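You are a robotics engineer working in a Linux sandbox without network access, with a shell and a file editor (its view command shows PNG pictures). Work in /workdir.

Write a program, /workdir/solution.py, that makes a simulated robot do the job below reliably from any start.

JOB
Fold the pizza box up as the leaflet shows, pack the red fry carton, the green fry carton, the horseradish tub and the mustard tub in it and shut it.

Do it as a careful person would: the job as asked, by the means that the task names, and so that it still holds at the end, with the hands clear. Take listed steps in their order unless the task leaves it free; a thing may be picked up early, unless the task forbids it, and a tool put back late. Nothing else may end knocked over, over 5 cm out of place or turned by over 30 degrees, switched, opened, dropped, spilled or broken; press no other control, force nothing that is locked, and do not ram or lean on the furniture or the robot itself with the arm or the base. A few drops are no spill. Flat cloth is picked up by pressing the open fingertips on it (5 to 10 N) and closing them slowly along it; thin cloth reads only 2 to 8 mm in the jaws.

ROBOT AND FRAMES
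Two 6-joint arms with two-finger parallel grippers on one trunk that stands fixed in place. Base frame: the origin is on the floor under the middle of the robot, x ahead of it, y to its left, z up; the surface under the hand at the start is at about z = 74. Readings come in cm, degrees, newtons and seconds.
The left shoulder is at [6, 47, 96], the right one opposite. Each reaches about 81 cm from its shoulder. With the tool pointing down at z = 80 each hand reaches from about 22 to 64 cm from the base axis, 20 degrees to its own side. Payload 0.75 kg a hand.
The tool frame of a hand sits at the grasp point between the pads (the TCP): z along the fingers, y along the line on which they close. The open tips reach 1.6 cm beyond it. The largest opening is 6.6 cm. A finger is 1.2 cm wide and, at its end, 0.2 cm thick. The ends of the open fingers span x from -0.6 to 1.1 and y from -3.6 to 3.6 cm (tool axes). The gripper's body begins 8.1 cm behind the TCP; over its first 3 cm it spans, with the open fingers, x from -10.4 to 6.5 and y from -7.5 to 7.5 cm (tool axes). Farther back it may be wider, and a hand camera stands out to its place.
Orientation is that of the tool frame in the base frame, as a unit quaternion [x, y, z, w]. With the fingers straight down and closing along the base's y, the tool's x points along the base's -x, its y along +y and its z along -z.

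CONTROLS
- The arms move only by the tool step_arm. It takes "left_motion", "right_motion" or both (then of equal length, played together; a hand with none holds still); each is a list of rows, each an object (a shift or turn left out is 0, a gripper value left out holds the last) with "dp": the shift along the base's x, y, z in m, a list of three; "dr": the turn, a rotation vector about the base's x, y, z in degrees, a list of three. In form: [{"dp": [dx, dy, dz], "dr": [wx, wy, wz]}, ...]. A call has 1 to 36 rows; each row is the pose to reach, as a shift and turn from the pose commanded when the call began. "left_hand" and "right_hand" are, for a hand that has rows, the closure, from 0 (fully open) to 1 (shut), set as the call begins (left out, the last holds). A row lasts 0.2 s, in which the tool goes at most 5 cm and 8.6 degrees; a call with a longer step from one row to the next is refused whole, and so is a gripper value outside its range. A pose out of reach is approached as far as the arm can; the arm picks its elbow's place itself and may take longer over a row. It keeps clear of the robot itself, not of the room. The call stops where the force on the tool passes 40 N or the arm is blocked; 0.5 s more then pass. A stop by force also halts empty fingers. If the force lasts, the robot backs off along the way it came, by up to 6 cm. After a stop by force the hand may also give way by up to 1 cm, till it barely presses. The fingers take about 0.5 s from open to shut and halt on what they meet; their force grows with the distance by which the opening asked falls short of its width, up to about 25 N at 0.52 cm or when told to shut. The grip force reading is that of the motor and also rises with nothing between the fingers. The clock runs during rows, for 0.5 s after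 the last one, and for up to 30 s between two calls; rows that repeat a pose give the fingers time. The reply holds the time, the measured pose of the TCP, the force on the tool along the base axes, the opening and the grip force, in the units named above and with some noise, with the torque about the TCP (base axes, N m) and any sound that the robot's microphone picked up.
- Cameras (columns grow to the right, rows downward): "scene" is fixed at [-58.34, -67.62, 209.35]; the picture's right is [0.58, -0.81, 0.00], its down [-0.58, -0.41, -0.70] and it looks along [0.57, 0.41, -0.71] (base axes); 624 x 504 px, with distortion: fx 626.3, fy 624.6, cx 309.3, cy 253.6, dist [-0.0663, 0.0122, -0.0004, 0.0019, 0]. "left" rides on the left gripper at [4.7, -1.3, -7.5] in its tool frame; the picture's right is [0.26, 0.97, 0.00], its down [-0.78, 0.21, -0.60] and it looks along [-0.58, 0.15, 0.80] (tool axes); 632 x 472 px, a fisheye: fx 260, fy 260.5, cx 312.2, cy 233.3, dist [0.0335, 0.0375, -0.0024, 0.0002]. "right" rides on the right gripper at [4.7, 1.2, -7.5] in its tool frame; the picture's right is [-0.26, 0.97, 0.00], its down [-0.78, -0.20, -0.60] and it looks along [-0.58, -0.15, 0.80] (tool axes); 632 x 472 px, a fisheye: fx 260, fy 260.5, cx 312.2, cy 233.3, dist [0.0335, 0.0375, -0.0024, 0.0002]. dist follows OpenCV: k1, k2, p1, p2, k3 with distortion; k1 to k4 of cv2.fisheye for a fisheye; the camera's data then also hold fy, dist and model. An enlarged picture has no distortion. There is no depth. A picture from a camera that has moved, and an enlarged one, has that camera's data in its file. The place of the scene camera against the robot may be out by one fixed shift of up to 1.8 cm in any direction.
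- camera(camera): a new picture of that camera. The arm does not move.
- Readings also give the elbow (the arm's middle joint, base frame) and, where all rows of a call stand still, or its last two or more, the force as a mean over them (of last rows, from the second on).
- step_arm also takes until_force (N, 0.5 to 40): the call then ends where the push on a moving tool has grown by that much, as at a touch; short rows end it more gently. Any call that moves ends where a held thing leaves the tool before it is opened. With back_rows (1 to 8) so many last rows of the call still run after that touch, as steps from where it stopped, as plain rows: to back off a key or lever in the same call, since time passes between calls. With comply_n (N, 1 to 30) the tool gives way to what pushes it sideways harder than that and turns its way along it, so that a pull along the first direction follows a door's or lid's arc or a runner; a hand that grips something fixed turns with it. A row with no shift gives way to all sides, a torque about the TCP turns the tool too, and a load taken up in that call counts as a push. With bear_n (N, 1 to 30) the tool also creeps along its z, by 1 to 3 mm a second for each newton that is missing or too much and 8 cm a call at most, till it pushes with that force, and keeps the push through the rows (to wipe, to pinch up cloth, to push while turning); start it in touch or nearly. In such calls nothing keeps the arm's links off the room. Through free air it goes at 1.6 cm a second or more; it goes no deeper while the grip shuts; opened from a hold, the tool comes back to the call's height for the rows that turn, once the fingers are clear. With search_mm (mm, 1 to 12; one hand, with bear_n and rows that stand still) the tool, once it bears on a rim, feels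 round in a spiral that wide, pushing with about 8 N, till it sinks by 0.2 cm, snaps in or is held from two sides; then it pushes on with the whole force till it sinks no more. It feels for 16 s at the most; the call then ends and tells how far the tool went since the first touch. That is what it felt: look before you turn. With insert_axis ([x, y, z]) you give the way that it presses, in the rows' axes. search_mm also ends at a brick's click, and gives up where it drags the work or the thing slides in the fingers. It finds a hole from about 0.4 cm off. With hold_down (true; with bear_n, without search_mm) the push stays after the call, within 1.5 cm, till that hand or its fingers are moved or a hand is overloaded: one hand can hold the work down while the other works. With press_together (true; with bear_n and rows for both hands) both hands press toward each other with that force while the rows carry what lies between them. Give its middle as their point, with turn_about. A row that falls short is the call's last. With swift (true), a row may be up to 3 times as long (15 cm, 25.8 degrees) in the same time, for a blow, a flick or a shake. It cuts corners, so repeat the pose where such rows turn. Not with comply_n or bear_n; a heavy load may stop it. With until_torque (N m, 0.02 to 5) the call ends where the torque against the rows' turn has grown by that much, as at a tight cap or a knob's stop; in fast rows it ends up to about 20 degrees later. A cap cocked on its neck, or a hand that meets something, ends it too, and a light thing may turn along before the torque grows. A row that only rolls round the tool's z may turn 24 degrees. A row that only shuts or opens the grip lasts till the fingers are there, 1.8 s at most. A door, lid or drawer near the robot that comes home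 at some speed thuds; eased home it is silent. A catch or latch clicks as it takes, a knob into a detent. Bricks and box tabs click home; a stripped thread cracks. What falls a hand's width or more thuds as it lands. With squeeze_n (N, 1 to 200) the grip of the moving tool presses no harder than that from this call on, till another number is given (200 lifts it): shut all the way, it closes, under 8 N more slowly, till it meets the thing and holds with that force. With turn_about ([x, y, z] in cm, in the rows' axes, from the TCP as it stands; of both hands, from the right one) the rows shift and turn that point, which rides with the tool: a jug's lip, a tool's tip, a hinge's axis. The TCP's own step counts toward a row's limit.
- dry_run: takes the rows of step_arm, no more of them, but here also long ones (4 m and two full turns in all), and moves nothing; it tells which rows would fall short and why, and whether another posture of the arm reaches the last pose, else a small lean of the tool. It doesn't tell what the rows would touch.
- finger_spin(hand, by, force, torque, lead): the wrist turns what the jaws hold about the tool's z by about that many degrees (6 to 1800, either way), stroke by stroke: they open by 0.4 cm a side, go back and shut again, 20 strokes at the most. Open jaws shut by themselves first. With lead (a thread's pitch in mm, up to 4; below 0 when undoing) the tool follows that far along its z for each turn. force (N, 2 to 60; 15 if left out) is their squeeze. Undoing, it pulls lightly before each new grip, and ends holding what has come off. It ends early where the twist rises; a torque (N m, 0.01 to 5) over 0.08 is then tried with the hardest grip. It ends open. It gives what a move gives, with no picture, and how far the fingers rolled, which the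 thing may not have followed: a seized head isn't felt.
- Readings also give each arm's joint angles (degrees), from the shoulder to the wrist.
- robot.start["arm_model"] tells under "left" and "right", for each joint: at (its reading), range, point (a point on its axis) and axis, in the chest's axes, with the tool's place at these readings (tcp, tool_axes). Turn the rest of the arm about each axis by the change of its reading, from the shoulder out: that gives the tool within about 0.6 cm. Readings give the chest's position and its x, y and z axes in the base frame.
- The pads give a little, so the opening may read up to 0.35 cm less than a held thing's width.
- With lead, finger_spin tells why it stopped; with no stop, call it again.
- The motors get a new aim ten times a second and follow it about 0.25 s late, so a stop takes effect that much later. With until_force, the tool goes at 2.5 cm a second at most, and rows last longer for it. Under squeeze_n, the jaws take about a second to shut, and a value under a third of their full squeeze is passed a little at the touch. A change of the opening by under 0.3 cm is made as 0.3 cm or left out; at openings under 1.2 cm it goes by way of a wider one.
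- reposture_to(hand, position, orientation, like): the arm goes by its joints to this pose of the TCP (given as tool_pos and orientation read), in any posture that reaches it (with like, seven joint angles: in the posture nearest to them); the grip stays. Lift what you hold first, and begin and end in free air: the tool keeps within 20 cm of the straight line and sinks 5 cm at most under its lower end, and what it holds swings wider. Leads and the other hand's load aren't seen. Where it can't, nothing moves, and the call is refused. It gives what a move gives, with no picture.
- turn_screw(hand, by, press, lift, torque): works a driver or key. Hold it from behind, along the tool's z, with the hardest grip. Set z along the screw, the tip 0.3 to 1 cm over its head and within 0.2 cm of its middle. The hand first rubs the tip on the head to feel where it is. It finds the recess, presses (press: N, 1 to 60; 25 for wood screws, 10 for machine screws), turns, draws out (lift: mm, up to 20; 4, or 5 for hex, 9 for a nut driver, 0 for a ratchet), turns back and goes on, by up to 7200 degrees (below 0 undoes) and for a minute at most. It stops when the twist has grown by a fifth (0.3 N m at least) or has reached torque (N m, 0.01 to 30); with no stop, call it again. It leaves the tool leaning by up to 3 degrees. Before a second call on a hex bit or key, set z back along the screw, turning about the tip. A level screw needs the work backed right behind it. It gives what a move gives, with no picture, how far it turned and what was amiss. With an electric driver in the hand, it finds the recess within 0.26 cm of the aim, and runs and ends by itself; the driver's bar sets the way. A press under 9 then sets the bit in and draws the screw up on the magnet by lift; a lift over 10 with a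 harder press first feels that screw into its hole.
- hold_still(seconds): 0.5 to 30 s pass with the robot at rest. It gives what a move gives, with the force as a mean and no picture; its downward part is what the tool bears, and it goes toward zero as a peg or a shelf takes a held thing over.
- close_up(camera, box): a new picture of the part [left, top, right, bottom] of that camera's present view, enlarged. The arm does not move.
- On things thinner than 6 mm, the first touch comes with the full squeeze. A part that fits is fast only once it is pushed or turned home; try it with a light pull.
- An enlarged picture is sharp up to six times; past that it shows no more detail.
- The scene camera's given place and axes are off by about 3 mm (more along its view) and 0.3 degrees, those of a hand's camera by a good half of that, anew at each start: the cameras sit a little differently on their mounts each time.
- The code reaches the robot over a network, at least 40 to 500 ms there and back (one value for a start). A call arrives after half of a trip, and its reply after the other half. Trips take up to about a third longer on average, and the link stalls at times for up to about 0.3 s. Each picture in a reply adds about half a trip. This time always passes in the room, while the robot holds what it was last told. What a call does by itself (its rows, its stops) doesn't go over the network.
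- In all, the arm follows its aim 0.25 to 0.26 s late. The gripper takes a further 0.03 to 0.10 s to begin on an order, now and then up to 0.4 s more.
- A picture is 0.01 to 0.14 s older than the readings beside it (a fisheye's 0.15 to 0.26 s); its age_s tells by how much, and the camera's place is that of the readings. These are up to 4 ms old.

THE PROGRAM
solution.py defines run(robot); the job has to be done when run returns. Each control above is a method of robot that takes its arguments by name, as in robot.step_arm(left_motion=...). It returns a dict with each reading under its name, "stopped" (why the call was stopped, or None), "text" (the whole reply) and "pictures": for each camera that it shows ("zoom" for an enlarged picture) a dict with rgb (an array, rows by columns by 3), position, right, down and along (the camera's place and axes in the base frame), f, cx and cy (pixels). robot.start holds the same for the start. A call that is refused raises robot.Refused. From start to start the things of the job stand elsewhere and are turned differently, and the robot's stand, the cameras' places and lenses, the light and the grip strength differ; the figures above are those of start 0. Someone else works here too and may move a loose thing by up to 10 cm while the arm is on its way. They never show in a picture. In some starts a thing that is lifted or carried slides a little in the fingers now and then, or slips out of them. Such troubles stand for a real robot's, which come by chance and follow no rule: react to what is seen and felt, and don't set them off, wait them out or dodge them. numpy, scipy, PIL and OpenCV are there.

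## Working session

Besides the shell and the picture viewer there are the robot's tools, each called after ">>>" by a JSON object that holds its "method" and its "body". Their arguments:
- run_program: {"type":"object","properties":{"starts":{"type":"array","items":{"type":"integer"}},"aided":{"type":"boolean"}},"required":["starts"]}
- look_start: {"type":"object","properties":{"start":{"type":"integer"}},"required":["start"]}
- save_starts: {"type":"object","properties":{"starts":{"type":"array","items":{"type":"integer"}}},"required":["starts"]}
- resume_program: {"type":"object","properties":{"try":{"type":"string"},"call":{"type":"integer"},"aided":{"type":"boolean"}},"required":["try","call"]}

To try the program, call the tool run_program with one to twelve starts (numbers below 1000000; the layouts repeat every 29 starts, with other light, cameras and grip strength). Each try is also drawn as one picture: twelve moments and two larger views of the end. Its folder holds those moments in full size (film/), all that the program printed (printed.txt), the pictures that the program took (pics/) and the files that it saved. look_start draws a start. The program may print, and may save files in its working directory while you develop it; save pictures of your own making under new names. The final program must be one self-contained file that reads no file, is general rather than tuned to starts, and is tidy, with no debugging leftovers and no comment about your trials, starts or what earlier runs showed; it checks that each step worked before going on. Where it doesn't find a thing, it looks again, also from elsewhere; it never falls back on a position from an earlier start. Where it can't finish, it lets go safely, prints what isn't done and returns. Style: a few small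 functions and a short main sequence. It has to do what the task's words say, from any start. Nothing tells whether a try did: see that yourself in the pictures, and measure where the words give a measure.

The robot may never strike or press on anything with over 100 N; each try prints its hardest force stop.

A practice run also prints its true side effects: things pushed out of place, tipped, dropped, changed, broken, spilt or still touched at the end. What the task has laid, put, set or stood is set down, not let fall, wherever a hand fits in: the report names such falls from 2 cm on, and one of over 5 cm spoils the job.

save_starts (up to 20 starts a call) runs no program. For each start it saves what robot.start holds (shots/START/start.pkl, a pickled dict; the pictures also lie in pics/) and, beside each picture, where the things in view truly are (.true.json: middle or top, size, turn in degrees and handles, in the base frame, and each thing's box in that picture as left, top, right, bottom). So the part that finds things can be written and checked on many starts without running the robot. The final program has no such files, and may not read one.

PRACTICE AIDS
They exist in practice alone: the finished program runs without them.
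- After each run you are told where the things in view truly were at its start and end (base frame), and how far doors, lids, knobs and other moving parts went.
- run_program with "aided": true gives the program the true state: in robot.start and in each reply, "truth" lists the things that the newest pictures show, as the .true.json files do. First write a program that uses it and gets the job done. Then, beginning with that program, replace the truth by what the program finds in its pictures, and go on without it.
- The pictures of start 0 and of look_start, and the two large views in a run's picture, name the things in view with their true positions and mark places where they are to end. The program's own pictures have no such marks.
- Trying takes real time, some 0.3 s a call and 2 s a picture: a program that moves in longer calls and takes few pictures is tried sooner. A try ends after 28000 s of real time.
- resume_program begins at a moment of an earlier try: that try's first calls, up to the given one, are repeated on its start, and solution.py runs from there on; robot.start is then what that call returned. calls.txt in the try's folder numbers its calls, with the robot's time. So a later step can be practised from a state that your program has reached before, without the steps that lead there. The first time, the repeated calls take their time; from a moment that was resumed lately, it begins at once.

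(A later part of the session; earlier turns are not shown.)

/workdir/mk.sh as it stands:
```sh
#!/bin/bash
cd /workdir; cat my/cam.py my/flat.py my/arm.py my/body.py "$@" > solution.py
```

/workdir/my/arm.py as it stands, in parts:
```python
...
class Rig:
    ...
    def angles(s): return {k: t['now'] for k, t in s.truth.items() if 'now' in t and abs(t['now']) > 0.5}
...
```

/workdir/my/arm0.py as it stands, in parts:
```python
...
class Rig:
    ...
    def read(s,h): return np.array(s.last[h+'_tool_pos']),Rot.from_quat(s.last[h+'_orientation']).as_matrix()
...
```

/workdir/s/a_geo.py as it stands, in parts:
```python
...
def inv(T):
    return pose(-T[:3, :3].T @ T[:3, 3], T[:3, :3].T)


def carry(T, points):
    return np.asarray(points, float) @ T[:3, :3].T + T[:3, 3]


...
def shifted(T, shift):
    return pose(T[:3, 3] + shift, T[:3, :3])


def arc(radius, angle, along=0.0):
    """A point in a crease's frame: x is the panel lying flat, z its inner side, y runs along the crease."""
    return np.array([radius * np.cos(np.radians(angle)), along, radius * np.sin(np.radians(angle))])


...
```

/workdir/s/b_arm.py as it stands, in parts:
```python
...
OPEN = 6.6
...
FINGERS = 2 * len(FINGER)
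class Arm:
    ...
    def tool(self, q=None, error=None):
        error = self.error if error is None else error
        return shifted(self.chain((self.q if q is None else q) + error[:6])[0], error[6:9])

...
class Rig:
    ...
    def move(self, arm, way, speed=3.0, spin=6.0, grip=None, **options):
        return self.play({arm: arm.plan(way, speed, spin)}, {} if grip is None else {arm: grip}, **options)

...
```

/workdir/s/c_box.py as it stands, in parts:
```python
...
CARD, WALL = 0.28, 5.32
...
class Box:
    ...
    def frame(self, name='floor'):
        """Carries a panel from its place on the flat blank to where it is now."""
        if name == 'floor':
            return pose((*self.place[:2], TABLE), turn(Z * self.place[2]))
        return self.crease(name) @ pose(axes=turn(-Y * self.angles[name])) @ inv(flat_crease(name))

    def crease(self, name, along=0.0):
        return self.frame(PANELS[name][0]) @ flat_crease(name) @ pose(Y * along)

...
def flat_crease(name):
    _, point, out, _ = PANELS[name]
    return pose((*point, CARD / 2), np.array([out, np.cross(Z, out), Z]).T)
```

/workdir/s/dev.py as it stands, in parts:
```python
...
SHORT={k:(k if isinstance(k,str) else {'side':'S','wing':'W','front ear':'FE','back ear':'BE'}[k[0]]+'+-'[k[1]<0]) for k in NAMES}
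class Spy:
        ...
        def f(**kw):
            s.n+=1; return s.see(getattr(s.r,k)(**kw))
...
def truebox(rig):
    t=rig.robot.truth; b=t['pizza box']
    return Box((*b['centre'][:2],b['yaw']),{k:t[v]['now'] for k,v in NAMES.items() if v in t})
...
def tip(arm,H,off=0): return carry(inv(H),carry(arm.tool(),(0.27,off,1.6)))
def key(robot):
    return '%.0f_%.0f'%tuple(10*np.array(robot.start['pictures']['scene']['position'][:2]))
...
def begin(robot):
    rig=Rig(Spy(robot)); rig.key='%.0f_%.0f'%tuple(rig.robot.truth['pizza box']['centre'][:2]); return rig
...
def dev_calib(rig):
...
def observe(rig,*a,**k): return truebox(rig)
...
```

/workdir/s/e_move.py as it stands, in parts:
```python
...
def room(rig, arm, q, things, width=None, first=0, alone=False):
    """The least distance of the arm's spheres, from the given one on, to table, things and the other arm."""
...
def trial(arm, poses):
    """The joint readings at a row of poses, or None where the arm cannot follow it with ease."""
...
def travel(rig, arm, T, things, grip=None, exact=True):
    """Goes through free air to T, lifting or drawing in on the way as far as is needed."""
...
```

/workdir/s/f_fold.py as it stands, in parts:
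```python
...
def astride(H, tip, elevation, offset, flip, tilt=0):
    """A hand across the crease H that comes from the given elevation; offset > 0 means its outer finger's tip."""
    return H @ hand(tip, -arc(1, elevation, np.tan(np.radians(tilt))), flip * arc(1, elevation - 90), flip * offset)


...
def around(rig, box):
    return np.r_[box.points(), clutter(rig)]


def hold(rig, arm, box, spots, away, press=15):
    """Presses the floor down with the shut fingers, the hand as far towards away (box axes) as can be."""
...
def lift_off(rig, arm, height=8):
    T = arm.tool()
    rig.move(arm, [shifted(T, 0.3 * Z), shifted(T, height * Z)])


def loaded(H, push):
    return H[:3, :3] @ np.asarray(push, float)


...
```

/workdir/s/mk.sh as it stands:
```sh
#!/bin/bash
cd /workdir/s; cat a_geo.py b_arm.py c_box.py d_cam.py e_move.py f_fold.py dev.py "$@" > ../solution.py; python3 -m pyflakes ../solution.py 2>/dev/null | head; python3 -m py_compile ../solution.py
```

```bash
cd /workdir/runs; sed -n '13,22p;25,28p;50,53p' 037_start5/log.txt | cut -c1-190; echo; sed -n '13,22p;25,28p;56,60p' 037_start7/log.txt| cut -c1-230; head -12 037_start7/printed.txt | cut -c1-200
```

```text
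18 39.7 l [29.25 10.77 77.85] e[ 0.   0.1 -0.   0.1  0.   0.3] F[ 2. -1.  4.] w6.59 | r [42.86  2.95 75.66] e[ 0.3 -0.2  0.1 -1.3 -2.3  1.9] F[-2. -1. 20.] w0.0 | 
19 40.5 l [29.26 10.71 77.13] e[ 0.   0.1  0.  -0.2 -0.1  0.3] F[ 2. -2.  2.] w6.59 | r [42.86  2.95 75.66] e[ 0.3 -0.2  0.1 -1.3 -2.3  1.9] F[-2. -0. 20.] w0.0 | 
20 47.9 l [39.3  13.73 78.24] e[ 1.1  1.2 -0.3  1.  -0.8  0.5] F[-6.  5.  4.] w6.59 | r [42.9   2.99 75.72] e[ 0.3 -0.1  0.2 -1.2 -2.4  1.9] F[-1. -0. 20.] w0.0 | 
21 50.1 l [33.06 11.53 82.84] e[ 0.1  0.1  0.1  0.  -0.3  0.2] F[ 5. -5. -4.] w6.59 | r [42.84  2.95 75.61] e[ 0.3 -0.2  0.1 -1.3 -2.2  2. ] F[-2.  0. 20.] w0.0 | 
22 57.0 l [53.29 15.54 77.06] e[ 0.   0.3 -0.3  0.3  0.1  0.4] F[-14.   9.   2.] w6.59 | r [42.84  2.95 75.61] e[ 0.3 -0.2  0.1 -1.3 -2.2  2. ] F[-1.  0. 20.] w0.0 | 
23 58.0 l [53.09 15.08 77.3 ] e[-0.2 -0.2 -0.1  0.3  0.2 -0.1] F[-6.  4. -2.] w6.59 | r [42.84  2.95 75.61] e[ 0.3 -0.2  0.1 -1.3 -2.2  2. ] F[-2.  1. 20.] w0.0 | 
24 59.0 l [53.25 15.41 77.27] e[-0.   0.2 -0.1  0.   0.3  0. ] F[-4.  3. -1.] w6.59 | r [42.84  2.95 75.61] e[ 0.3 -0.2  0.1 -1.3 -2.2  2. ] F[-1.  1. 20.] w0.0 | 
25 60.2 l [53.32 15.3  75.8 ] e[-0.   0.1 -0.1  0.4 -0.2  0.1] F[-17.   8.   6.] w6.55 | r [42.84  2.95 75.61] e[ 0.3 -0.2  0.1 -1.3 -2.2  2. ] F[-0.  1. 18.] w0.0 | 
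26 61.6 l [52.57 14.88 75.93] e[-0.1 -0.3  0.1 -0.8  0.3  0.9] F[20. -6. -1.] w6.59 | r [42.84  2.95 75.61] e[ 0.3 -0.2  0.1 -1.3 -2.2  2. ] F[-1.  0. 20.] w0.0 | 
27 66.6 l [48.17 13.14 78.74] e[-2.3 -1.7 -1.  -0.6  2.6 -1.5] F[12. -9. -4.] w6.59 | r [42.54  3.03 75.59] e[-0.  -0.1  0.  -1.5 -1.9  2.4] F[-0. -0. 21.] w0.0 | 
30 76.5 l [42.14 13.09 77.67] e[-1.6 -0.6 -0.8  0.2  1.6 -1. ] F[ 4. -2.  0.] w6.59 | r [42.6   3.07 75.7 ] e[ 0.  -0.   0.1 -1.4 -2.1  2.3] F[-2.  0. 22.] w0.0 | 
31 78.7 l [49.09 14.69 82.41] e[ 0.1  0.1 -0.3  0.1 -0.1  0.1] F[-1.  1. -5.] w6.59 | r [42.6   3.07 75.7 ] e[ 0.  -0.   0.1 -1.4 -2.1  2.3] F[-2. -0. 21.] w0.0 | 
32 81.6 l [26.93 20.   79.15] e[ 0.  -0.4  0.3 -0.8 -0.7 -0.2] F[ 6. -5. -5.] w3.0 | r [42.6   3.07 75.7 ] e[ 0.  -0.   0.1 -1.4 -2.1  2.3] F[-2. -0. 22.] w0.0 | 
33 82.6 l [26.94 20.44 78.9 ] e[ 0.   0.   0.1 -0.1 -0.3  0. ] F[-1.  0.  2.] w3.0 | r [42.6   3.07 75.7 ] e[ 0.  -0.   0.1 -1.4 -2.1  2.3] F[-1.  0. 21.] w0.0 | 
55 136.1 l [42.33 22.52 85.64] e[-0.3 -0.5  0.3 -0.6  0.2 -0. ] F[-0.  1. -6.] w6.59 | r [42.71  2.87 75.63] e[ 0.1 -0.2  0.1 -1.5 -1.9  2.2] F[-2. -2. 21.] w0.0 | 
56 138.7 l [43.69 14.86 85.34] e[-0.4 -0.6  0.2 -0.8 -0.2 -0.3] F[-10.   8.   1.] w6.59 | r [42.71  2.87 75.63] e[ 0.1 -0.2  0.1 -1.5 -1.9  2.2] F[-2. -1. 21.] w0.0 | 
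57 140.7 l [44.36 12.8  81.71] e[-0.2 -0.  -0.2 -0.2  0.1  0. ] F[-10.   8.   1.] w6.59 | r [42.71  2.87 75.63] e[ 0.1 -0.2  0.1 -1.5 -1.9  2.2] F[-2.  0. 21.] w0.0 | 
58 142.5 l [44.79 14.89 78.25] e[ 0.4  1.3 -0.5  1.3  0.3  0.3] F[ 3. -2.  3.] w6.59 | r [42.71  2.87 75.63] e[ 0.1 -0.2  0.1 -1.5 -1.9  2.2] F[-1. -1. 21.] w0.0 | 

18 48.0 l [30.42 13.4  77.92] e[ 0.  -0.   0.1 -0.  -0.2 -0.2] F[ 1. -0.  2.] w6.6 | r [41.79  2.13 75.78] e[ 0.5 -0.1  0.2 -0.5 -1.8  1.2] F[-2. -2. 19.] w0.0 | 
19 48.9 l [30.44 13.42 77.28] e[ 0.   0.   0.2  0.  -0.3  0. ] F[ 2. -1.  2.] w6.6 | r [41.87  2.06 75.78] e[ 0.5 -0.2  0.2 -0.5 -1.8  1.1] F[-3. -2. 19.] w0.0 | 
20 56.5 l [40.63 13.76 78.27] e[ 1.1  0.8 -0.2  0.7 -1.3 -0. ] F[-5.  5.  3.] w6.6 | r [41.88  2.1  75.83] e[ 0.6 -0.2  0.3 -0.5 -1.8  1.1] F[-2. -3. 20.] w0.0 | 
21 58.8 l [34.27 13.27 82.67] e[ 0.   0.1 -0.   0.3 -0.3  0. ] F[ 2. -1. -6.] w6.6 | r [41.88  2.1  75.83] e[ 0.6 -0.2  0.3 -0.5 -1.8  1.1] F[-2. -2. 20.] w0.0 | 
22 61.5 l [54.99 16.13 77.34] e[ 0.   0.4 -0.   0.5  0.2  0.6] F[-14.   8.   2.] w6.6 | r [41.88  2.1  75.83] e[ 0.6 -0.2  0.3 -0.5 -1.8  1.1] F[-1. -2. 20.] w0.0 | 
23 62.6 l [54.92 15.28 77.34] e[-0.  -0.5 -0.  -0.  -0.4 -0.6] F[-13.   8.   2.] w6.6 | r [41.88  2.1  75.83] e[ 0.6 -0.2  0.3 -0.5 -1.8  1.1] F[-1. -2. 18.] w0.0 | 
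24 63.7 l [54.75 16.09 76.55] e[-0.2  0.4 -0.8  0.3  0.6  0.2] F[ 15. -10.  -4.] w6.6 | r [41.88  2.1  75.83] e[ 0.6 -0.2  0.3 -0.5 -1.8  1.1] F[-0. -2. 20.] w0.0 | 
25 64.8 l [54.91 15.72 76.21] e[-0.1 -0.   0.4  0.2 -0.3 -0.3] F[-15.   8.   2.] w6.6 | r [41.88  2.1  75.83] e[ 0.6 -0.2  0.3 -0.5 -1.8  1.1] F[-2. -2. 20.] w0.0 | 
26 66.3 l [54.06 15.92 75.86] e[-0.3  0.1  0.   0.3  0.8 -0.1] F[17. -4. -4.] w6.6 | r [41.73  2.15 75.82] e[ 0.4 -0.1  0.3 -0.5 -1.6  1.3] F[-2. -2. 21.] w0.0 | 
27 71.5 l [50.29 14.94 79.23] e[-1.8 -1.  -0.5  0.4  3.  -0.9] F[12. -8. -4.] w6.6 | r [41.73  2.15 75.82] e[ 0.4 -0.1  0.3 -0.5 -1.6  1.3] F[-2. -1. 20.] w0.0 | 
30 81.7 l [44.1  16.23 78.1 ] e[-1.2 -0.4 -0.4  0.6  1.8 -0.6] F[ 4. -2. -1.] w6.6 | r [41.73  2.15 75.82] e[ 0.4 -0.1  0.3 -0.5 -1.6  1.3] F[-1. -2. 20.] w0.0 | 
31 84.0 l [50.57 16.04 82.9 ] e[-0.1 -0.1  0.2  0.  -0.1 -0. ] F[ 0. -0. -4.] w6.6 | r [41.73  2.15 75.82] e[ 0.4 -0.1  0.3 -0.5 -1.6  1.3] F[-1. -2. 20.] w0.0 | 
32 87.0 l [31.03 23.08 80.34] e[ 0.2 -0.1  0.5 -0.9 -0.5  0.2] F[ 6. -4. -4.] w2.99 | r [41.73  2.15 75.82] e[ 0.4 -0.1  0.3 -0.5 -1.6  1.3] F[-2. -2. 19.] w0.0 | 
33 88.1 l [30.91 23.18 79.91] e[ 0.  -0.   0.1  0.2 -0.2  0.1] F[-4.  4.  2.] w2.99 | r [41.73  2.15 75.82] e[ 0.4 -0.1  0.3 -0.5 -1.6  1.3] F[-1. -1. 19.] w0.0 | 
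63 161.5 l [43.61 27.56 80.62] e[-0.  -0.   0.2  0.  -0.4 -0.4] F[ 7. -1. -6.] w5.8 | r [41.73  2.17 75.9 ] e[ 0.4 -0.1  0.3 -0.3 -1.4  1.3] F[-1. -0.  1.] w0.0 | 
64 162.6 l [43.65 27.55 80.56] e[ 0.  -0.1  0.1 -0.  -0.1  0. ] F[-2.  0.  3.] w5.82 | r [41.73  2.17 75.9 ] e[ 0.4 -0.1  0.3 -0.3 -1.4  1.3] F[-0. -0.  1.] w0.0 | 
65 164.4 l [43.2  18.59 80.61] e[ 0.2 -0.   0.2  0.  -0.4 -0.1] F[-6.  2.  3.] w5.8 | r [41.73  2.17 75.9 ] e[ 0.4 -0.1  0.3 -0.3 -1.4  1.4] F[ 1.  2. -0.] w0.0 | 
66 165.8 l [42.99 17.94 79.74] e[ 0.  -0.1 -0.1 -0.   0.3 -0.2] F[ 0. -0. -6.] w5.29 | r [41.73  2.17 75.9 ] e[ 0.4 -0.1  0.3 -0.3 -1.4  1.4] F[-0.  1.  0.] w0.0 | 
67 166.9 l [42.78 17.59 79.1 ] e[-0.2 -0.2 -0.2 -0.1  0.2  0.1] F[-0.  0. -5.] w4.69 | r [41.73  2.18 75.91] e[ 0.4 -0.1  0.3 -0.3 -1.4  1.4] F[1. 2. 1.] w0.0 | 
left [ 0.39  0.43 -0.47 -1.29  1.16  2.12  0.31  0.01 -0.01  0.07 -0.02  0.08 -0.16 -0.05 -0.05]
right [ 0.93 -0.14 -0.23 -2.79  1.45 -1.39  0.17  0.25  0.02 -0.14  0.02  0.01  0.01  0.1   0.09]
saved c 42_9 at call 9
hold ((0, 6), 90, 35, 1)
[13 30s] held | 41.7 9.4 74.1 177.0 
side (-3, 1, -5)
[16 41s] edge [ 5.06 -3.31 -0.2 ] [-1.51 -3.21  0.42] | 41.8 9.4 74.1 177.0 
[17 46s] prised | 42.4 9.4 74.1 175.0  S+=45
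[19 49s] beside | 42.4 9.4 74.1 175.0  S+=19
[20 56s] top | 42.4 9.4 74.1 175.0  S+=20
[21 59s] side up | 42.4 9.4 74.1 175.0  S+=20
side (7, -1, 5)
```

```bash
cd /workdir/s && cat > x2.py <<'E'
def run(robot):
    rig=begin(robot); L,R=rig.arms
    dev_calib(rig); rng=np.random.default_rng(int(rig.key.replace('_','')))
    hold(rig,R,observe(rig),[(0,5)],Y,press=18); log=open('res.txt','w')
    for n,(flip,tilt,e,(name,ln,along)) in enumerate(product((1,-1),(0,-8,8),(85,79),((('side',1),WALL,-3),('inner',5.15,0)))):
        A=5
        box=observe(rig); H=box.crease(name,along); ang=lambda b: b.angles[name]+(b.angles['top']+2*b.angles['front'] if name=='inner' else 0); set0=ang(box)
        at=lambda p: astride(H,np.array(p,float),e,OPEN/2,flip,tilt)
        Q=trial(L,[at((6,0,2)),at((6,0,0)),at((5,0,1))])
        if Q is None or min(room(rig,L,q,around(rig,box),OPEN,FINGERS) for q in Q)<0: print('no reach',name,flip,tilt,e,file=log); continue
        F=lambda a,up: H[:3,:3]@(-a,0,up)
        def tp():
            b=truebox(rig); p=tip(L,b.crease(name),flip*3.3); return f"{p[0]-ln:.2f},{p[2]+.14:.2f}:{ang(b)*ln/57.3:.2f}"
        try:
            travel(rig,L,at((ln+0.7,0,1.5)),around(rig,box),grip=OPEN)
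            rig.move(L,[(at((ln+0.7,0,-0.14)),F(0,-3))],speed=0.7); out=[tp()]
            rig.move(L,[(at((ln,0,-0.14)),F(3,-3)),(at((ln,0,-0.14)),F(A,-2))],speed=0.4,rest=1); out.append(tp())
            for k in (0,2.5,5,7.5,10):
                if rig.move(L,[(at(arc(ln,k)-(0,0,0.14)),F(A,1))]): out.append(tp())
                else: break
            now=truebox(rig)
            print(SHORT[name],flip,tilt,e,'|',*out,'drift',(now.place-box.place).round(1),file=log,flush=True)
            T=L.tool(); rig.move(L,[shifted(T,H[:3,0]*1),shifted(T,H[:3,0]*1.5+2*Z)])
        except Failed as x: print(x,file=log)
        if R.adrift: lift_off(rig,R); hold(rig,R,observe(rig),[(0,5)],Y)
    lift_off(rig,R)
E
./mk.sh x2.py
```

```text
(no output)
```

>>> {"method": "run_program", "body": {"starts": [7], "aided": true}}

```text
start 7: the program ran to its end; ended at 329 s after 231 calls; force stops 0; side effects: none; picture: runs/038_start7/film.png
truly, at the start (base frame, cm): pizza box middle [41.7, 9.4, 74.1], turned 177.0 degrees; red fry carton middle [42.0, -34.7, 75.2], turned 66.0 degrees; pizza box inside top [41.7, 9.3, 74.3], turned 177.0 degrees; green fry carton middle [73.6, -26.4, 75.2], turned -144.0 degrees; horseradish tub middle [42.8, 44.9, 75.3], turned 29.0 degrees; mustard tub middle [56.5, 46.0, 75.3], turned 98.0 degrees; pizza box right lid wing middle [29.8, -14.5, 74.1], turned to 0.0 degrees (shut 90.0, open 0.0); pizza box lid middle [40.6, -14.7, 74.1], turned to 0.0 degrees (shut 90.0, open 0.0); pizza box right back ear middle [29.4, -2.3, 74.1], turned to 0.0 degrees (shut 90.0, open 0.0); pizza box back wall middle [41.2, -2.9, 74.1], turned to -0.0 degrees (shut 90.0, open 0.0); pizza box right front ear middle [30.5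, 22.2, 74.1], turned to -0.0 degrees (shut 90.0, open 0.0); pizza box right side middle [29.9, 10.0, 74.1], turned to 0.0 degrees (shut 90.0, open 0.0); pizza box lid flap middle [40.1, -26.0, 74.1], turned to 0.0 degrees (shut 90.0, open 0.0); pizza box front wall middle [42.3, 21.8, 74.1], turned to -0.0 degrees (shut 90.0, open 0.0); pizza box left lid wing middle [51.4, -15.5, 74.1], turned to 0.0 degrees (shut 90.0, open 0.0); pizza box wall top middle [42.4, 24.7, 74.1], turned to -0.0 degrees (shut 90.0, open 0.0)
truly, at the end (base frame, cm): pizza box middle [42.8, 8.9, 74.1], turned 174.0 degrees; red fry carton middle [42.0, -34.7, 75.2], turned 66.0 degrees; pizza box inside top [42.7, 8.8, 74.3], turned 174.0 degrees; green fry carton middle [73.6, -26.4, 75.2], turned -144.0 degrees; horseradish tub middle [42.8, 44.9, 75.3], turned 29.0 degrees; mustard tub middle [56.5, 46.0, 75.3], turned 98.0 degrees; pizza box right side middle [31.0, 10.1, 74.2], turned to 0.4 degrees (shut 90.0, open 0.0); pizza box right front ear middle [32.2, 22.3, 74.2], turned to 0.1 degrees (shut 90.0, open 0.0); pizza box back wall middle [41.5, -3.3, 74.2], turned to 0.0 degrees (shut 90.0, open 0.0); pizza box right back ear middle [29.8, -2.1, 74.2], turned to 0.1 degrees (shut 90.0, open 0.0); pizza box left back ear middle [53.3, -4.4, 74.2], turned to 0.2 degrees (shut 90.0, open 0.0); pizza box left side middle [54.5, 7.8, 74.2], turned to 0.2 degrees (shut 90.0, open 0.0); pizza box front wall middle [44.0, 21.2, 74.2], turned to 0.2 degrees (shut 90.0, open 0.0); pizza box wall top middle [44.3, 24.2, 74.2], turned to 1.1 degrees (shut 90.0, open 0.0); pizza box lid middle [40.4, -15.1, 74.2], turned to -0.0 degrees (shut 90.0, open 0.0); pizza box inner wall middle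 [44.6, 27.1, 74.3], turned to 1.2 degrees (shut 90.0, open 0.0)
truly, parts that move: pizza box right lid wing turns from 90 (shut) to 0 (open) degrees: 0 at the start, 0 to 0 on the way, 0 at the end; pizza box lid turns from 90 (shut) to 0 (open) degrees: 0 at the start, -0.2 to 0 on the way, -0 at the end; pizza box right back ear turns from 90 (shut) to 0 (open) degrees: 0 at the start, 0 to 0.1 on the way, 0.1 at the end; pizza box back wall turns from 90 (shut) to 0 (open) degrees: -0 at the start, -0 to 0.2 on the way, 0 at the end; pizza box right front ear turns from 90 (shut) to 0 (open) degrees: -0 at the start, -0 to 0.1 on the way, 0.1 at the end; pizza box right side turns from 90 (shut) to 0 (open) degrees: 0 at the start, 0 to 7.5 on the way, 0.4 at the end; pizza box lid flap turns from 90 (shut) to 0 (open) degrees: 0 at the start, 0 to 0 on the way, 0 at the end; pizza box front wall turns from 90 (shut) to 0 (open) degrees: -0 at the start, -0 to 3.8 on the way, 0.2 at the end
left [ 0.53  0.22 -0.24 -1.28  1.09  2.2   0.42 -0.01 -0.04  0.07 -0.01  0.07 -0.16 -0.03 -0.04]
right [ 0.98 -0.09 -0.26 -2.77  1.45 -1.32  0.19  0.21  0.02 -0.13  0.02  0.01 -0.02  0.08  0.08]
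hold ((0, 5), 90, 35, 1)
```

```bash
cd /workdir/runs; for d in 038_*; do echo $d; cat $d/res.txt; done
```

```text
038_start7
S+ 1 0 85 | 0.67,-0.16:0.01 -0.15,-0.13:0.00 -0.13,-0.14:0.00 -0.13,-0.07:0.03 -0.19,0.00:0.11 -0.08,0.21:0.37 -0.11,0.39:0.52 drift [0.2 0.  0. ]
inner 1 0 85 | 0.79,-0.16:0.02 -0.17,-0.10:0.02 -0.14,-0.10:0.02 -0.16,-0.09:0.04 -0.14,-0.13:0.22 -0.15,-0.12:0.40 -0.15,-0.09:0.62 drift [0. 0. 0.]
S+ 1 0 79 | 0.82,-0.12:0.07 -0.20,-0.03:0.03 -0.24,-0.03:0.03 -0.15,0.01:0.07 -0.15,0.14:0.24 -0.19,0.38:0.44 -0.22,0.52:0.54 drift [0.1 0.  0. ]
inner 1 0 79 | 0.79,-0.06:0.26 -0.23,0.00:0.22 -0.26,-0.00:0.30 -0.20,-0.03:0.39 -0.13,0.02:0.60 -0.11,0.05:0.86 -0.11,0.11:1.06 drift [ 0.  -0.1  0. ]
S+ 1 -8 85 | 0.86,-0.04:0.05 -0.08,0.03:0.06 -0.08,0.03:0.06 -0.08,0.05:0.08 -0.15,0.18:0.23 -0.22,0.49:0.47 -0.21,0.69:0.70 drift [ 0.1  0.  -1. ]
inner 1 -8 85 | 0.68,-0.14:0.23 -0.20,-0.18:0.23 -0.19,-0.19:0.25 -0.18,-0.18:0.27 -0.19,-0.18:0.49 -0.18,-0.18:0.64 -0.19,-0.16:0.86 drift [0. 0. 0.]
S+ 1 -8 79 | 0.78,0.00:0.04 -0.11,0.04:0.00 -0.22,0.08:0.00 -0.23,0.15:0.02 -0.12,0.27:0.18 -0.13,0.54:0.41 -1.52,1.40:0.09 drift [0.1 0.  0. ]
inner 1 -8 79 | 0.92,-0.33:0.35 -0.25,-0.22:0.27 -0.27,-0.20:0.29 -0.15,-0.15:0.42 -0.19,-0.13:0.58 -0.19,-0.17:0.75 -0.19,-0.09:0.97 drift [ 0.  -0.1  0. ]
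S+ 1 8 85 | 0.89,-0.12:0.09 -0.03,-0.08:0.09 -0.04,-0.07:0.09 0.00,-0.03:0.09 -0.13,0.12:0.18 -0.20,0.27:0.34 -0.11,0.50:0.58 drift [0.1 0.  0. ]
inner 1 8 85 | 0.85,0.02:0.31 -0.17,0.02:0.28 -0.17,0.03:0.30 -0.18,0.05:0.31 -0.20,0.03:0.53 -0.20,0.07:0.75 -0.19,0.12:1.02 drift [0. 0. 0.]
S+ 1 8 79 | 0.84,-0.27:0.06 0.09,-0.21:0.06 0.12,-0.21:0.06 0.13,-0.21:0.06 0.13,-0.21:0.06 -0.06,0.35:0.24 -0.16,0.53:0.37 drift [ 0.1 -0.1 -1. ]
inner 1 8 79 | 0.83,-0.11:0.24 -0.20,-0.07:0.24 -0.15,-0.08:0.28 -0.15,-0.11:0.33 -0.14,-0.08:0.49 -0.19,-0.07:0.68 -0.15,-0.06:0.97 drift [0. 0. 0.]
S+ -1 0 85 | 0.68,-0.25:0.09 0.37,-0.35:0.09 0.36,-0.31:0.09 0.38,-0.31:0.09 0.37,-0.28:0.09 0.37,-0.24:0.09 0.36,-0.20:0.09 drift [0. 0. 0.]
inner -1 0 85 | 0.71,0.15:0.29 -0.13,0.07:0.22 -0.16,0.09:0.23 -0.18,0.12:0.31 -0.22,0.10:0.47 -0.23,0.14:0.71 -0.22,0.18:0.94 drift [0.1 0.  0. ]
S+ -1 0 79 | 0.75,0.04:0.09 -0.15,0.03:0.06 -0.18,0.04:0.06 -0.18,0.04:0.06 -0.23,0.25:0.25 -0.24,0.46:0.47 -0.27,0.67:0.68 drift [ 0.1 -0.1  0. ]
no reach inner -1 0 79
S+ -1 -8 85 | 0.90,-0.20:0.05 0.67,-0.22:0.05 0.64,-0.18:0.05 0.63,-0.19:0.05 0.63,-0.19:0.05 0.66,-0.19:0.05 0.67,-0.09:0.05 drift [0. 0. 0.]
inner -1 -8 85 | 0.74,-0.20:0.26 -0.16,-0.23:0.26 -0.13,-0.20:0.28 -0.13,-0.22:0.30 -0.18,-0.17:0.39 -0.18,-0.19:0.71 -0.18,-0.16:0.86 drift [0.1 0.  0. ]
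S+ -1 -8 79 | 0.90,-0.13:0.04 0.69,-0.20:0.04 0.68,-0.21:0.04 0.68,-0.21:0.04 0.68,-0.21:0.04 0.67,-0.14:0.04 0.68,-0.05:0.04 drift [0. 0. 0.]
no reach inner -1 -8 79
S+ -1 8 85 | 0.92,-0.29:0.04 0.63,-0.30:0.04 0.62,-0.29:0.04 0.65,-0.29:0.04 0.67,-0.28:0.04 0.64,-0.24:0.04 -1.75,0.92:0.04 drift [0. 0. 0.]
inner -1 8 85 | 0.69,-0.08:0.33 -0.12,-0.06:0.27 -0.16,-0.06:0.32 -0.16,-0.08:0.34 -0.16,-0.07:0.54 -0.17,-0.03:0.83 -0.15,0.01:1.04 drift [ 0.  0. -1.]
S+ -1 8 79 | 0.86,-0.30:0.04 0.75,-0.35:0.04 0.71,-0.38:0.04 0.72,-0.38:0.04 0.72,-0.38:0.04 0.71,-0.30:0.04 0.72,-0.26:0.04 drift [0. 0. 0.]
no reach inner -1 8 79
```

```bash
cd /workdir/s && python3 - <<'E'
s=open('x2.py').read()
s=s.replace("(flip,tilt,e,(name,ln,along)) in enumerate(product((1,-1),(0,-8,8),(85,79),((('side',1),WALL,-3),('inner',5.15,0))))","(mode,tilt,e,flip,(name,ln,along)) in enumerate(product((1,0),(5,15),(85,79),(-1,1),((('side',-1),WALL,5),)))")
s=s.replace("for k in (0,2.5,5,7.5,10):\n                if rig.move(L,[(at(arc(ln,k)-(0,0,0.14)),F(A,1))])","for ks in ([[0],[2.5],[5],[7.5],[10]] if mode==0 else [[0,2,4,6,9,12]]):\n                if rig.move(L,[(at(arc(ln,k)-(0,0,0.14)),F(A,1)) for k in ks])")
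open('x2.py','w').write(s)
E
./mk.sh x2.py
```

```text
(no output)
```

>>> {"method": "run_program", "body": {"starts": [7,5], "aided": true}}

```text
start 7: the program ran to its end; ended at 250 s after 133 calls; force stops 0; side effects: none; picture: runs/039_start7/film.png
truly, at the start (base frame, cm): pizza box middle [41.7, 9.4, 74.1], turned 177.0 degrees; red fry carton middle [42.0, -34.7, 75.2], turned 66.0 degrees; pizza box inside top [41.7, 9.3, 74.3], turned 177.0 degrees; green fry carton middle [73.6, -26.4, 75.2], turned -144.0 degrees; horseradish tub middle [42.8, 44.9, 75.3], turned 29.0 degrees; mustard tub middle [56.5, 46.0, 75.3], turned 98.0 degrees; pizza box right lid wing middle [29.8, -14.5, 74.1], turned to 0.0 degrees (shut 90.0, open 0.0); pizza box lid middle [40.6, -14.7, 74.1], turned to 0.0 degrees (shut 90.0, open 0.0); pizza box right back ear middle [29.4, -2.3, 74.1], turned to 0.0 degrees (shut 90.0, open 0.0); pizza box back wall middle [41.2, -2.9, 74.1], turned to -0.0 degrees (shut 90.0, open 0.0); pizza box right front ear middle [30.5, 22.2, 74.1], turned to -0.0 degrees (shut 90.0, open 0.0); pizza box right side middle [29.9, 10.0, 74.1], turned to 0.0 degrees (shut 90.0, open 0.0); pizza box lid flap middle [40.1, -26.0, 74.1], turned to 0.0 degrees (shut 90.0, open 0.0); pizza box front wall middle [42.3, 21.8, 74.1], turned to -0.0 degrees (shut 90.0, open 0.0); pizza box left lid wing middle [51.4, -15.5, 74.1], turned to 0.0 degrees (shut 90.0, open 0.0); pizza box wall top middle [42.4, 24.7, 74.1], turned to -0.0 degrees (shut 90.0, open 0.0)
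truly, at the end (base frame, cm): pizza box middle [39.4, 10.2, 74.1], turned -172.0 degrees; red fry carton middle [42.0, -34.7, 75.2], turned 66.0 degrees; pizza box inside top [39.4, 10.1, 74.3], turned -172.0 degrees; green fry carton middle [73.6, -26.4, 75.2], turned -144.0 degrees; horseradish tub middle [42.8, 44.9, 75.3], turned 29.0 degrees; mustard tub middle [56.5, 46.0, 75.3], turned 98.0 degrees; pizza box left side middle [51.1, 11.9, 74.2], turned to 0.5 degrees (shut 90.0, open 0.0); pizza box left front ear middle [49.3, 24.1, 74.2], turned to -0.0 degrees (shut 90.0, open 0.0); pizza box back wall middle [41.2, -2.0, 74.2], turned to 0.0 degrees (shut 90.0, open 0.0); pizza box front wall middle [37.6, 22.4, 74.2], turned to 0.1 degrees (shut 90.0, open 0.0); pizza box right back ear middle [29.5, -3.6, 74.2], turned to 0.1 degrees (shut 90.0, open 0.0); pizza box right side middle [27.7, 8.5, 74.2], turned to 0.1 degrees (shut 90.0, open 0.0); pizza box left back ear middle [52.8, -0.2, 74.2], turned to 0.1 degrees (shut 90.0, open 0.0); pizza box wall top middle [37.2, 25.4, 74.2], turned to -0.0 degrees (shut 90.0, open 0.0); pizza box inner wall middle [36.7, 28.3, 74.2], turned to -0.0 degrees (shut 90.0, open 0.0); pizza box lid middle [42.9, -13.6, 74.2], turned to -0.0 degrees (shut 90.0, open 0.0)
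truly, parts that move: pizza box right lid wing turns from 90 (shut) to 0 (open) degrees: 0 at the start, 0 to 0 on the way, 0 at the end; pizza box lid turns from 90 (shut) to 0 (open) degrees: 0 at the start, -0.2 to 0 on the way, -0 at the end; pizza box right back ear turns from 90 (shut) to 0 (open) degrees: 0 at the start, 0 to 0.1 on the way, 0.1 at the end; pizza box back wall turns from 90 (shut) to 0 (open) degrees: -0 at the start, -0 to 0.2 on the way, 0 at the end; pizza box right front ear turns from 90 (shut) to 0 (open) degrees: -0 at the start, -0 to -0 on the way, -0 at the end; pizza box right side turns from 90 (shut) to 0 (open) degrees: 0 at the start, 0 to 0.1 on the way, 0.1 at the end; pizza box lid flap turns from 90 (shut) to 0 (open) degrees: 0 at the start, 0 to 0 on the way, 0 at the end; pizza box front wall turns from 90 (shut) to 0 (open) degrees: -0 at the start, -0 to 0.3 on the way, 0.1 at the end
left [ 0.54  0.24 -0.24 -1.29  1.08  2.25  0.44  0.01 -0.05  0.06 -0.01  0.04 -0.14 -0.04 -0.04]
right [ 0.76 -0.19 -0.19 -2.73  1.42 -1.51  0.1   0.33 -0.   -0.12  0.03  0.01  0.01  0.08  0.07]
hold ((0, 5), 90, 35, 1)

start 5: the program ran to its end; ended at 270 s after 155 calls; force stops 0; side effects: none; picture: runs/039_start5/film.png
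truly, at the start (base frame, cm): pizza box middle [41.1, 10.1, 74.1], turned -168.0 degrees; red fry carton middle [51.9, -34.3, 75.2], turned -29.0 degrees; pizza box inside top [41.2, 9.9, 74.3], turned -168.0 degrees; green fry carton middle [68.0, -22.2, 75.2], turned 116.0 degrees; horseradish tub middle [34.0, 35.9, 75.3], turned -116.0 degrees; mustard tub middle [47.6, 41.4, 75.3], turned 103.0 degrees; pizza box front wall middle [38.6, 22.1, 74.1], turned to -0.0 degrees (shut 90.0, open 0.0); pizza box wall top middle [38.0, 25.1, 74.1], turned to -0.0 degrees (shut 90.0, open 0.0); pizza box inner wall middle [37.4, 27.9, 74.1], turned to -0.0 degrees (shut 90.0, open 0.0); pizza box left front ear middle [50.2, 24.5, 74.1], turned to -0.0 degrees (shut 90.0, open 0.0); pizza box right front ear middle [27.1, 19.6, 74.1], turned to -0.0 degrees (shut 90.0, open 0.0); pizza box right back ear middle [32.1, -4.3, 74.1], turned to 0.0 degrees (shut 90.0, open 0.0); pizza box left side middle [52.7, 12.5, 74.1], turned to 0.0 degrees (shut 90.0, open 0.0); pizza box right lid wing middle [35.6, -16.1, 74.1], turned to 0.0 degrees (shut 90.0, open 0.0); pizza box right side middle [29.6, 7.6, 74.1], turned to 0.0 degrees (shut 90.0, open 0.0); pizza box back wall middle [43.7, -2.0, 74.1], turned to -0.0 degrees (shut 90.0, open 0.0)
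truly, at the end (base frame, cm): pizza box middle [39.5, 10.2, 74.1], turned -159.0 degrees; red fry carton middle [51.9, -34.3, 75.2], turned -29.0 degrees; pizza box inside top [39.6, 10.0, 74.3], turned -159.0 degrees; green fry carton middle [68.0, -22.2, 75.2], turned 116.0 degrees; horseradish tub middle [34.0, 35.9, 75.3], turned -116.0 degrees; mustard tub middle [47.6, 41.4, 75.3], turned 103.0 degrees; pizza box left side middle [50.6, 14.4, 74.2], turned to 0.5 degrees (shut 90.0, open 0.0); pizza box left front ear middle [46.2, 25.8, 74.2], turned to -0.0 degrees (shut 90.0, open 0.0); pizza box back wall middle [43.9, -1.4, 74.2], turned to 0.1 degrees (shut 90.0, open 0.0); pizza box left back ear middle [54.9, 2.9, 74.2], turned to 0.1 degrees (shut 90.0, open 0.0); pizza box front wall middle [35.1, 21.7, 74.2], turned to 0.2 degrees (shut 90.0, open 0.0); pizza box right back ear middle [32.8, -5.5, 74.2], turned to 0.2 degrees (shut 90.0, open 0.0); pizza box right side middle [28.5, 6.0, 74.2], turned to 0.1 degrees (shut 90.0, open 0.0); pizza box wall top middle [34.1, 24.5, 74.2], turned to -0.0 degrees (shut 90.0, open 0.0); pizza box inner wall middle [33.0, 27.2, 74.2], turned to -0.0 degrees (shut 90.0, open 0.0); pizza box lid middle [48.1, -12.4, 74.2], turned to -0.2 degrees (shut 90.0, open 0.0)
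truly, parts that move: pizza box front wall turns from 90 (shut) to 0 (open) degrees: -0 at the start, -0 to 0.3 on the way, 0.2 at the end; pizza box wall top turns from 90 (shut) to 0 (open) degrees: -0 at the start, -0 to -0 on the way, -0 at the end; pizza box inner wall turns from 90 (shut) to 0 (open) degrees: -0 at the start, -0 to -0 on the way, -0 at the end; pizza box left front ear turns from 90 (shut) to 0 (open) degrees: -0 at the start, -0 to -0 on the way, -0 at the end; pizza box right front ear turns from 90 (shut) to 0 (open) degrees: -0 at the start, -0 to -0 on the way, -0 at the end; pizza box right back ear turns from 90 (shut) to 0 (open) degrees: 0 at the start, 0 to 0.2 on the way, 0.2 at the end; pizza box left side turns from 90 (shut) to 0 (open) degrees: 0 at the start, 0 to 11.4 on the way, 0.5 at the end; pizza box right lid wing turns from 90 (shut) to 0 (open) degrees: 0 at the start, 0 to 0 on the way, 0 at the end
left [ 0.04  0.48 -0.22 -1.18  1.31  0.25  0.2  -0.12  0.25  0.09  0.1  -0.11 -0.07  0.03  0.01]
right [ 0.66  0.49 -0.19 -3.18  1.09  0.21  0.11  0.3   0.01  0.21  0.05 -0.   -0.03  0.1   0.05]
hold ((0, 5), 90, 35, 1)
```

```bash
cd /workdir/runs; for d in 039_*; do echo $d; cat $d/res.txt; done
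```

```text
039_start5
S- -1 5 85 | 0.79,0.01:0.01 -0.12,0.10:0.01 -0.25,0.70:0.65 drift [-0.1  0.   0. ]
S- 1 5 85 | 0.65,0.07:0.06 -0.20,0.08:0.06 -0.30,0.92:0.88 drift [0. 0. 0.]
S- -1 5 79 | 0.78,0.01:0.01 -0.06,0.11:0.01 -0.19,0.74:0.67 drift [-0.1  0.   0. ]
S- 1 5 79 | 0.50,0.15:0.01 -0.22,0.14:0.01 -0.17,1.03:0.97 drift [-0.1  0.   1. ]
S- -1 15 85 | 0.71,0.08:0.01 -0.06,0.15:0.01 -0.16,0.66:0.48 drift [-0.1  0.   0. ]
S- 1 15 85 | 0.62,0.14:0.08 -0.13,0.21:0.08 -0.26,0.79:0.63 drift [0. 0. 0.]
S- -1 15 79 | 0.78,0.12:0.03 -0.07,0.19:0.03 -0.09,0.79:0.59 drift [-0.1  0.   0. ]
S- 1 15 79 | 0.72,0.16:0.03 -0.13,0.21:0.03 -0.32,0.88:0.71 drift [0. 0. 0.]
S- -1 5 85 | 0.89,0.46:0.01 -0.06,0.12:0.01 -0.10,0.08:0.02 -0.15,0.35:0.31 -0.23,0.48:0.47 -0.16,0.66:0.57 -0.10,0.93:0.81 drift [-0.1  0.   0. ]
S- 1 5 85 | 0.58,0.05:0.01 -0.11,0.07:0.01 -0.11,0.07:0.01 -0.14,0.06:0.02 -0.15,0.24:0.12 -0.19,0.29:0.23 -0.22,0.51:0.40 drift [0. 0. 0.]
S- -1 5 79 | 0.83,0.08:0.06 -0.05,0.06:0.06 -0.07,0.11:0.06 -0.19,0.20:0.15 -0.23,0.20:0.23 -0.23,0.20:0.26 -0.14,0.39:0.41 drift [-0.2  0.   1. ]
S- 1 5 79 | 0.61,0.36:0.07 -0.26,0.25:0.29 -0.16,0.40:0.43 -0.19,0.49:0.50 -0.23,0.68:0.69 -0.26,0.87:0.89 -0.22,1.05:1.06 drift [-0.1  0.1  1. ]
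S- -1 15 85 | 0.90,0.15:0.01 -0.19,0.11:0.01 -0.16,0.20:0.01 -0.06,0.24:0.08 -0.11,0.41:0.25 -0.11,0.57:0.40 -0.17,0.78:0.58 drift [-0.1  0.   0. ]
S- 1 15 85 | 0.56,0.16:0.04 0.09,0.17:0.04 -0.09,0.21:0.04 -0.11,0.22:0.04 -0.24,0.18:0.04 -0.14,0.35:0.14 -0.18,0.42:0.26 drift [-0.1  0.   0. ]
S- -1 15 79 | 0.72,0.22:0.10 -0.09,0.22:0.09 -0.15,0.23:0.10 -0.15,0.40:0.30 -0.14,0.52:0.41 -0.18,0.69:0.57 -0.18,0.86:0.75 drift [-0.1  0.   0. ]
S- 1 15 79 | 0.62,0.09:0.02 -0.18,0.18:0.02 -0.21,0.17:0.03 -0.28,0.25:0.08 -0.14,0.34:0.10 -0.12,0.51:0.31 -0.12,0.73:0.53 drift [-0.1  0.   1. ]
039_start7
S- -1 5 85 | 0.66,-0.10:0.01 -0.12,-0.17:0.00 -0.13,0.46:0.53 drift [-0.2  0.1  1. ]
S- 1 5 85 | 0.72,-0.03:0.04 -0.08,-0.12:0.04 -0.11,0.84:0.88 drift [-0.2  0.1  1. ]
no reach ('side', -1) -1 5 79
no reach ('side', -1) 1 5 79
S- -1 15 85 | 0.69,0.07:0.01 -0.13,0.02:0.01 -0.11,0.85:0.84 drift [  -0.2    0.1 -359. ]
S- 1 15 85 | 0.70,-0.04:0.01 -0.06,-0.03:0.01 -0.09,0.48:0.47 drift [-0.2  0.1  1. ]
S- -1 15 79 | 0.69,-0.02:0.06 -0.01,0.06:0.05 -0.06,0.51:0.56 drift [-0.1  0.1  1. ]
S- 1 15 79 | 0.58,-0.01:0.02 -0.02,0.00:0.02 -0.14,0.51:0.46 drift [-0.1  0.   0. ]
S- -1 5 85 | 0.63,-0.04:0.05 0.02,-0.07:0.06 -0.03,-0.03:0.07 -0.13,0.16:0.35 -0.07,0.24:0.43 -0.04,0.49:0.60 -0.12,0.63:0.79 drift [-0.2  0.   0. ]
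S- 1 5 85 | 0.89,-0.05:0.01 -0.05,-0.05:0.01 -0.10,-0.10:0.01 -0.00,-0.01:0.08 -0.07,0.08:0.20 -0.08,0.37:0.40 -0.13,0.51:0.56 drift [-0.1  0.1  1. ]
S- -1 5 79 | 0.61,-0.07:0.05 -0.11,-0.04:0.11 -0.08,-0.03:0.15 -0.05,0.07:0.29 -0.09,0.23:0.45 -0.14,0.27:0.53 -0.12,0.52:0.70 drift [-0.2  0.   1. ]
S- 1 5 79 | 0.65,-0.08:0.01 -0.14,-0.04:0.01 -0.05,0.01:0.08 -0.13,0.21:0.26 -0.12,0.36:0.43 -0.21,0.56:0.62 -0.03,0.66:0.78 drift [-0.2  0.1  1. ]
S- -1 15 85 | 0.76,0.30:0.01 -0.10,0.02:0.07 -0.08,0.12:0.13 0.02,0.40:0.37 -0.07,0.45:0.45 -0.12,0.63:0.63 -0.16,0.81:0.79 drift [-0.1  0.   0. ]
S- 1 15 85 | 0.64,0.01:0.01 -0.12,0.04:0.01 -0.11,0.05:0.02 0.04,0.10:0.05 -0.11,0.16:0.10 -0.01,0.23:0.17 -0.05,0.41:0.37 drift [-0.2  0.   1. ]
S- -1 15 79 | 0.87,0.02:0.07 -0.05,0.02:0.06 -0.09,0.02:0.06 -0.11,0.03:0.07 -0.14,0.08:0.17 0.04,0.32:0.35 0.02,0.55:0.56 drift [-0.1  0.   1. ]
S- 1 15 79 | 0.74,-0.03:0.02 -0.03,-0.01:0.03 -0.04,0.09:0.03 -0.05,0.09:0.04 0.01,0.19:0.12 -0.02,0.38:0.35 -0.05,0.52:0.50 drift [-0.1  0.   0. ]
```

```bash
cd /workdir/s && cat > x2.py <<'E'
def run(robot):
    rig=begin(robot); L,R=rig.arms
    dev_calib(rig)
    hold(rig,R,observe(rig),[(0,5)],Y,press=18); log=open('res.txt','w')
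    for name,ln,along,flip in ((('side',-1),WALL,5,-1),(('side',1),WALL,-3,1)):
        e,A=85,5
        box=observe(rig); H=box.crease(name,along)
        for tilt in (0,5,-5,10,-10,15,-15,20,-20):
            at=lambda p: astride(H,np.array(p,float),e,OPEN/2,flip,tilt)
            Q=trial(L,[at((6,0,2)),at((6,0,0)),at((5,0,1))])
            if Q is not None and min(room(rig,L,q,around(rig,box),OPEN,FINGERS) for q in Q)>0: break
        F=lambda a,up: H[:3,:3]@(-a,0,up)
        def tp(k):
            b=truebox(rig); p=tip(L,b.frame(name)@flat_crease(name),flip*3.3); p0=tip(L,H,flip*3.3); f=H[:3,:3].T@L.force
            print(SHORT[name],k,'ang',b.angles[name],'rel',(p-(ln,along,0)).round(2),'shift',carry(inv(H),b.crease(name,along)[:3,3])[0].round(2),'F',f.round(),file=log,flush=True)
        travel(rig,L,at((ln+0.7,0,1.5)),around(rig,box),grip=OPEN)
        rig.move(L,[(at((ln+0.7,0,-0.14)),F(0,-3))],speed=0.7); tp('dn')
        rig.move(L,[(at((ln,0,-0.14)),F(3,-3)),(at((ln,0,-0.14)),F(A,-2))],speed=0.4,rest=1); tp('edge')
        for ks in ((0,2,4,6),(9,12),(16,20),(24,28),(32,36),(40,44),(48,52)):
            rig.move(L,[(at(arc(ln,a)-(0,0,0.14)),loaded(H, arc(1 + a / 30, a + 90) - arc(5, a))) for a in ks]); tp(ks[-1])
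        T=L.tool(); rig.move(L,[shifted(T,H[:3,0]*2.5),shifted(T,H[:3,0]*2.5+3*Z)])
    lift_off(rig,R)
E
./mk.sh x2.py
```

```text
(no output)
```

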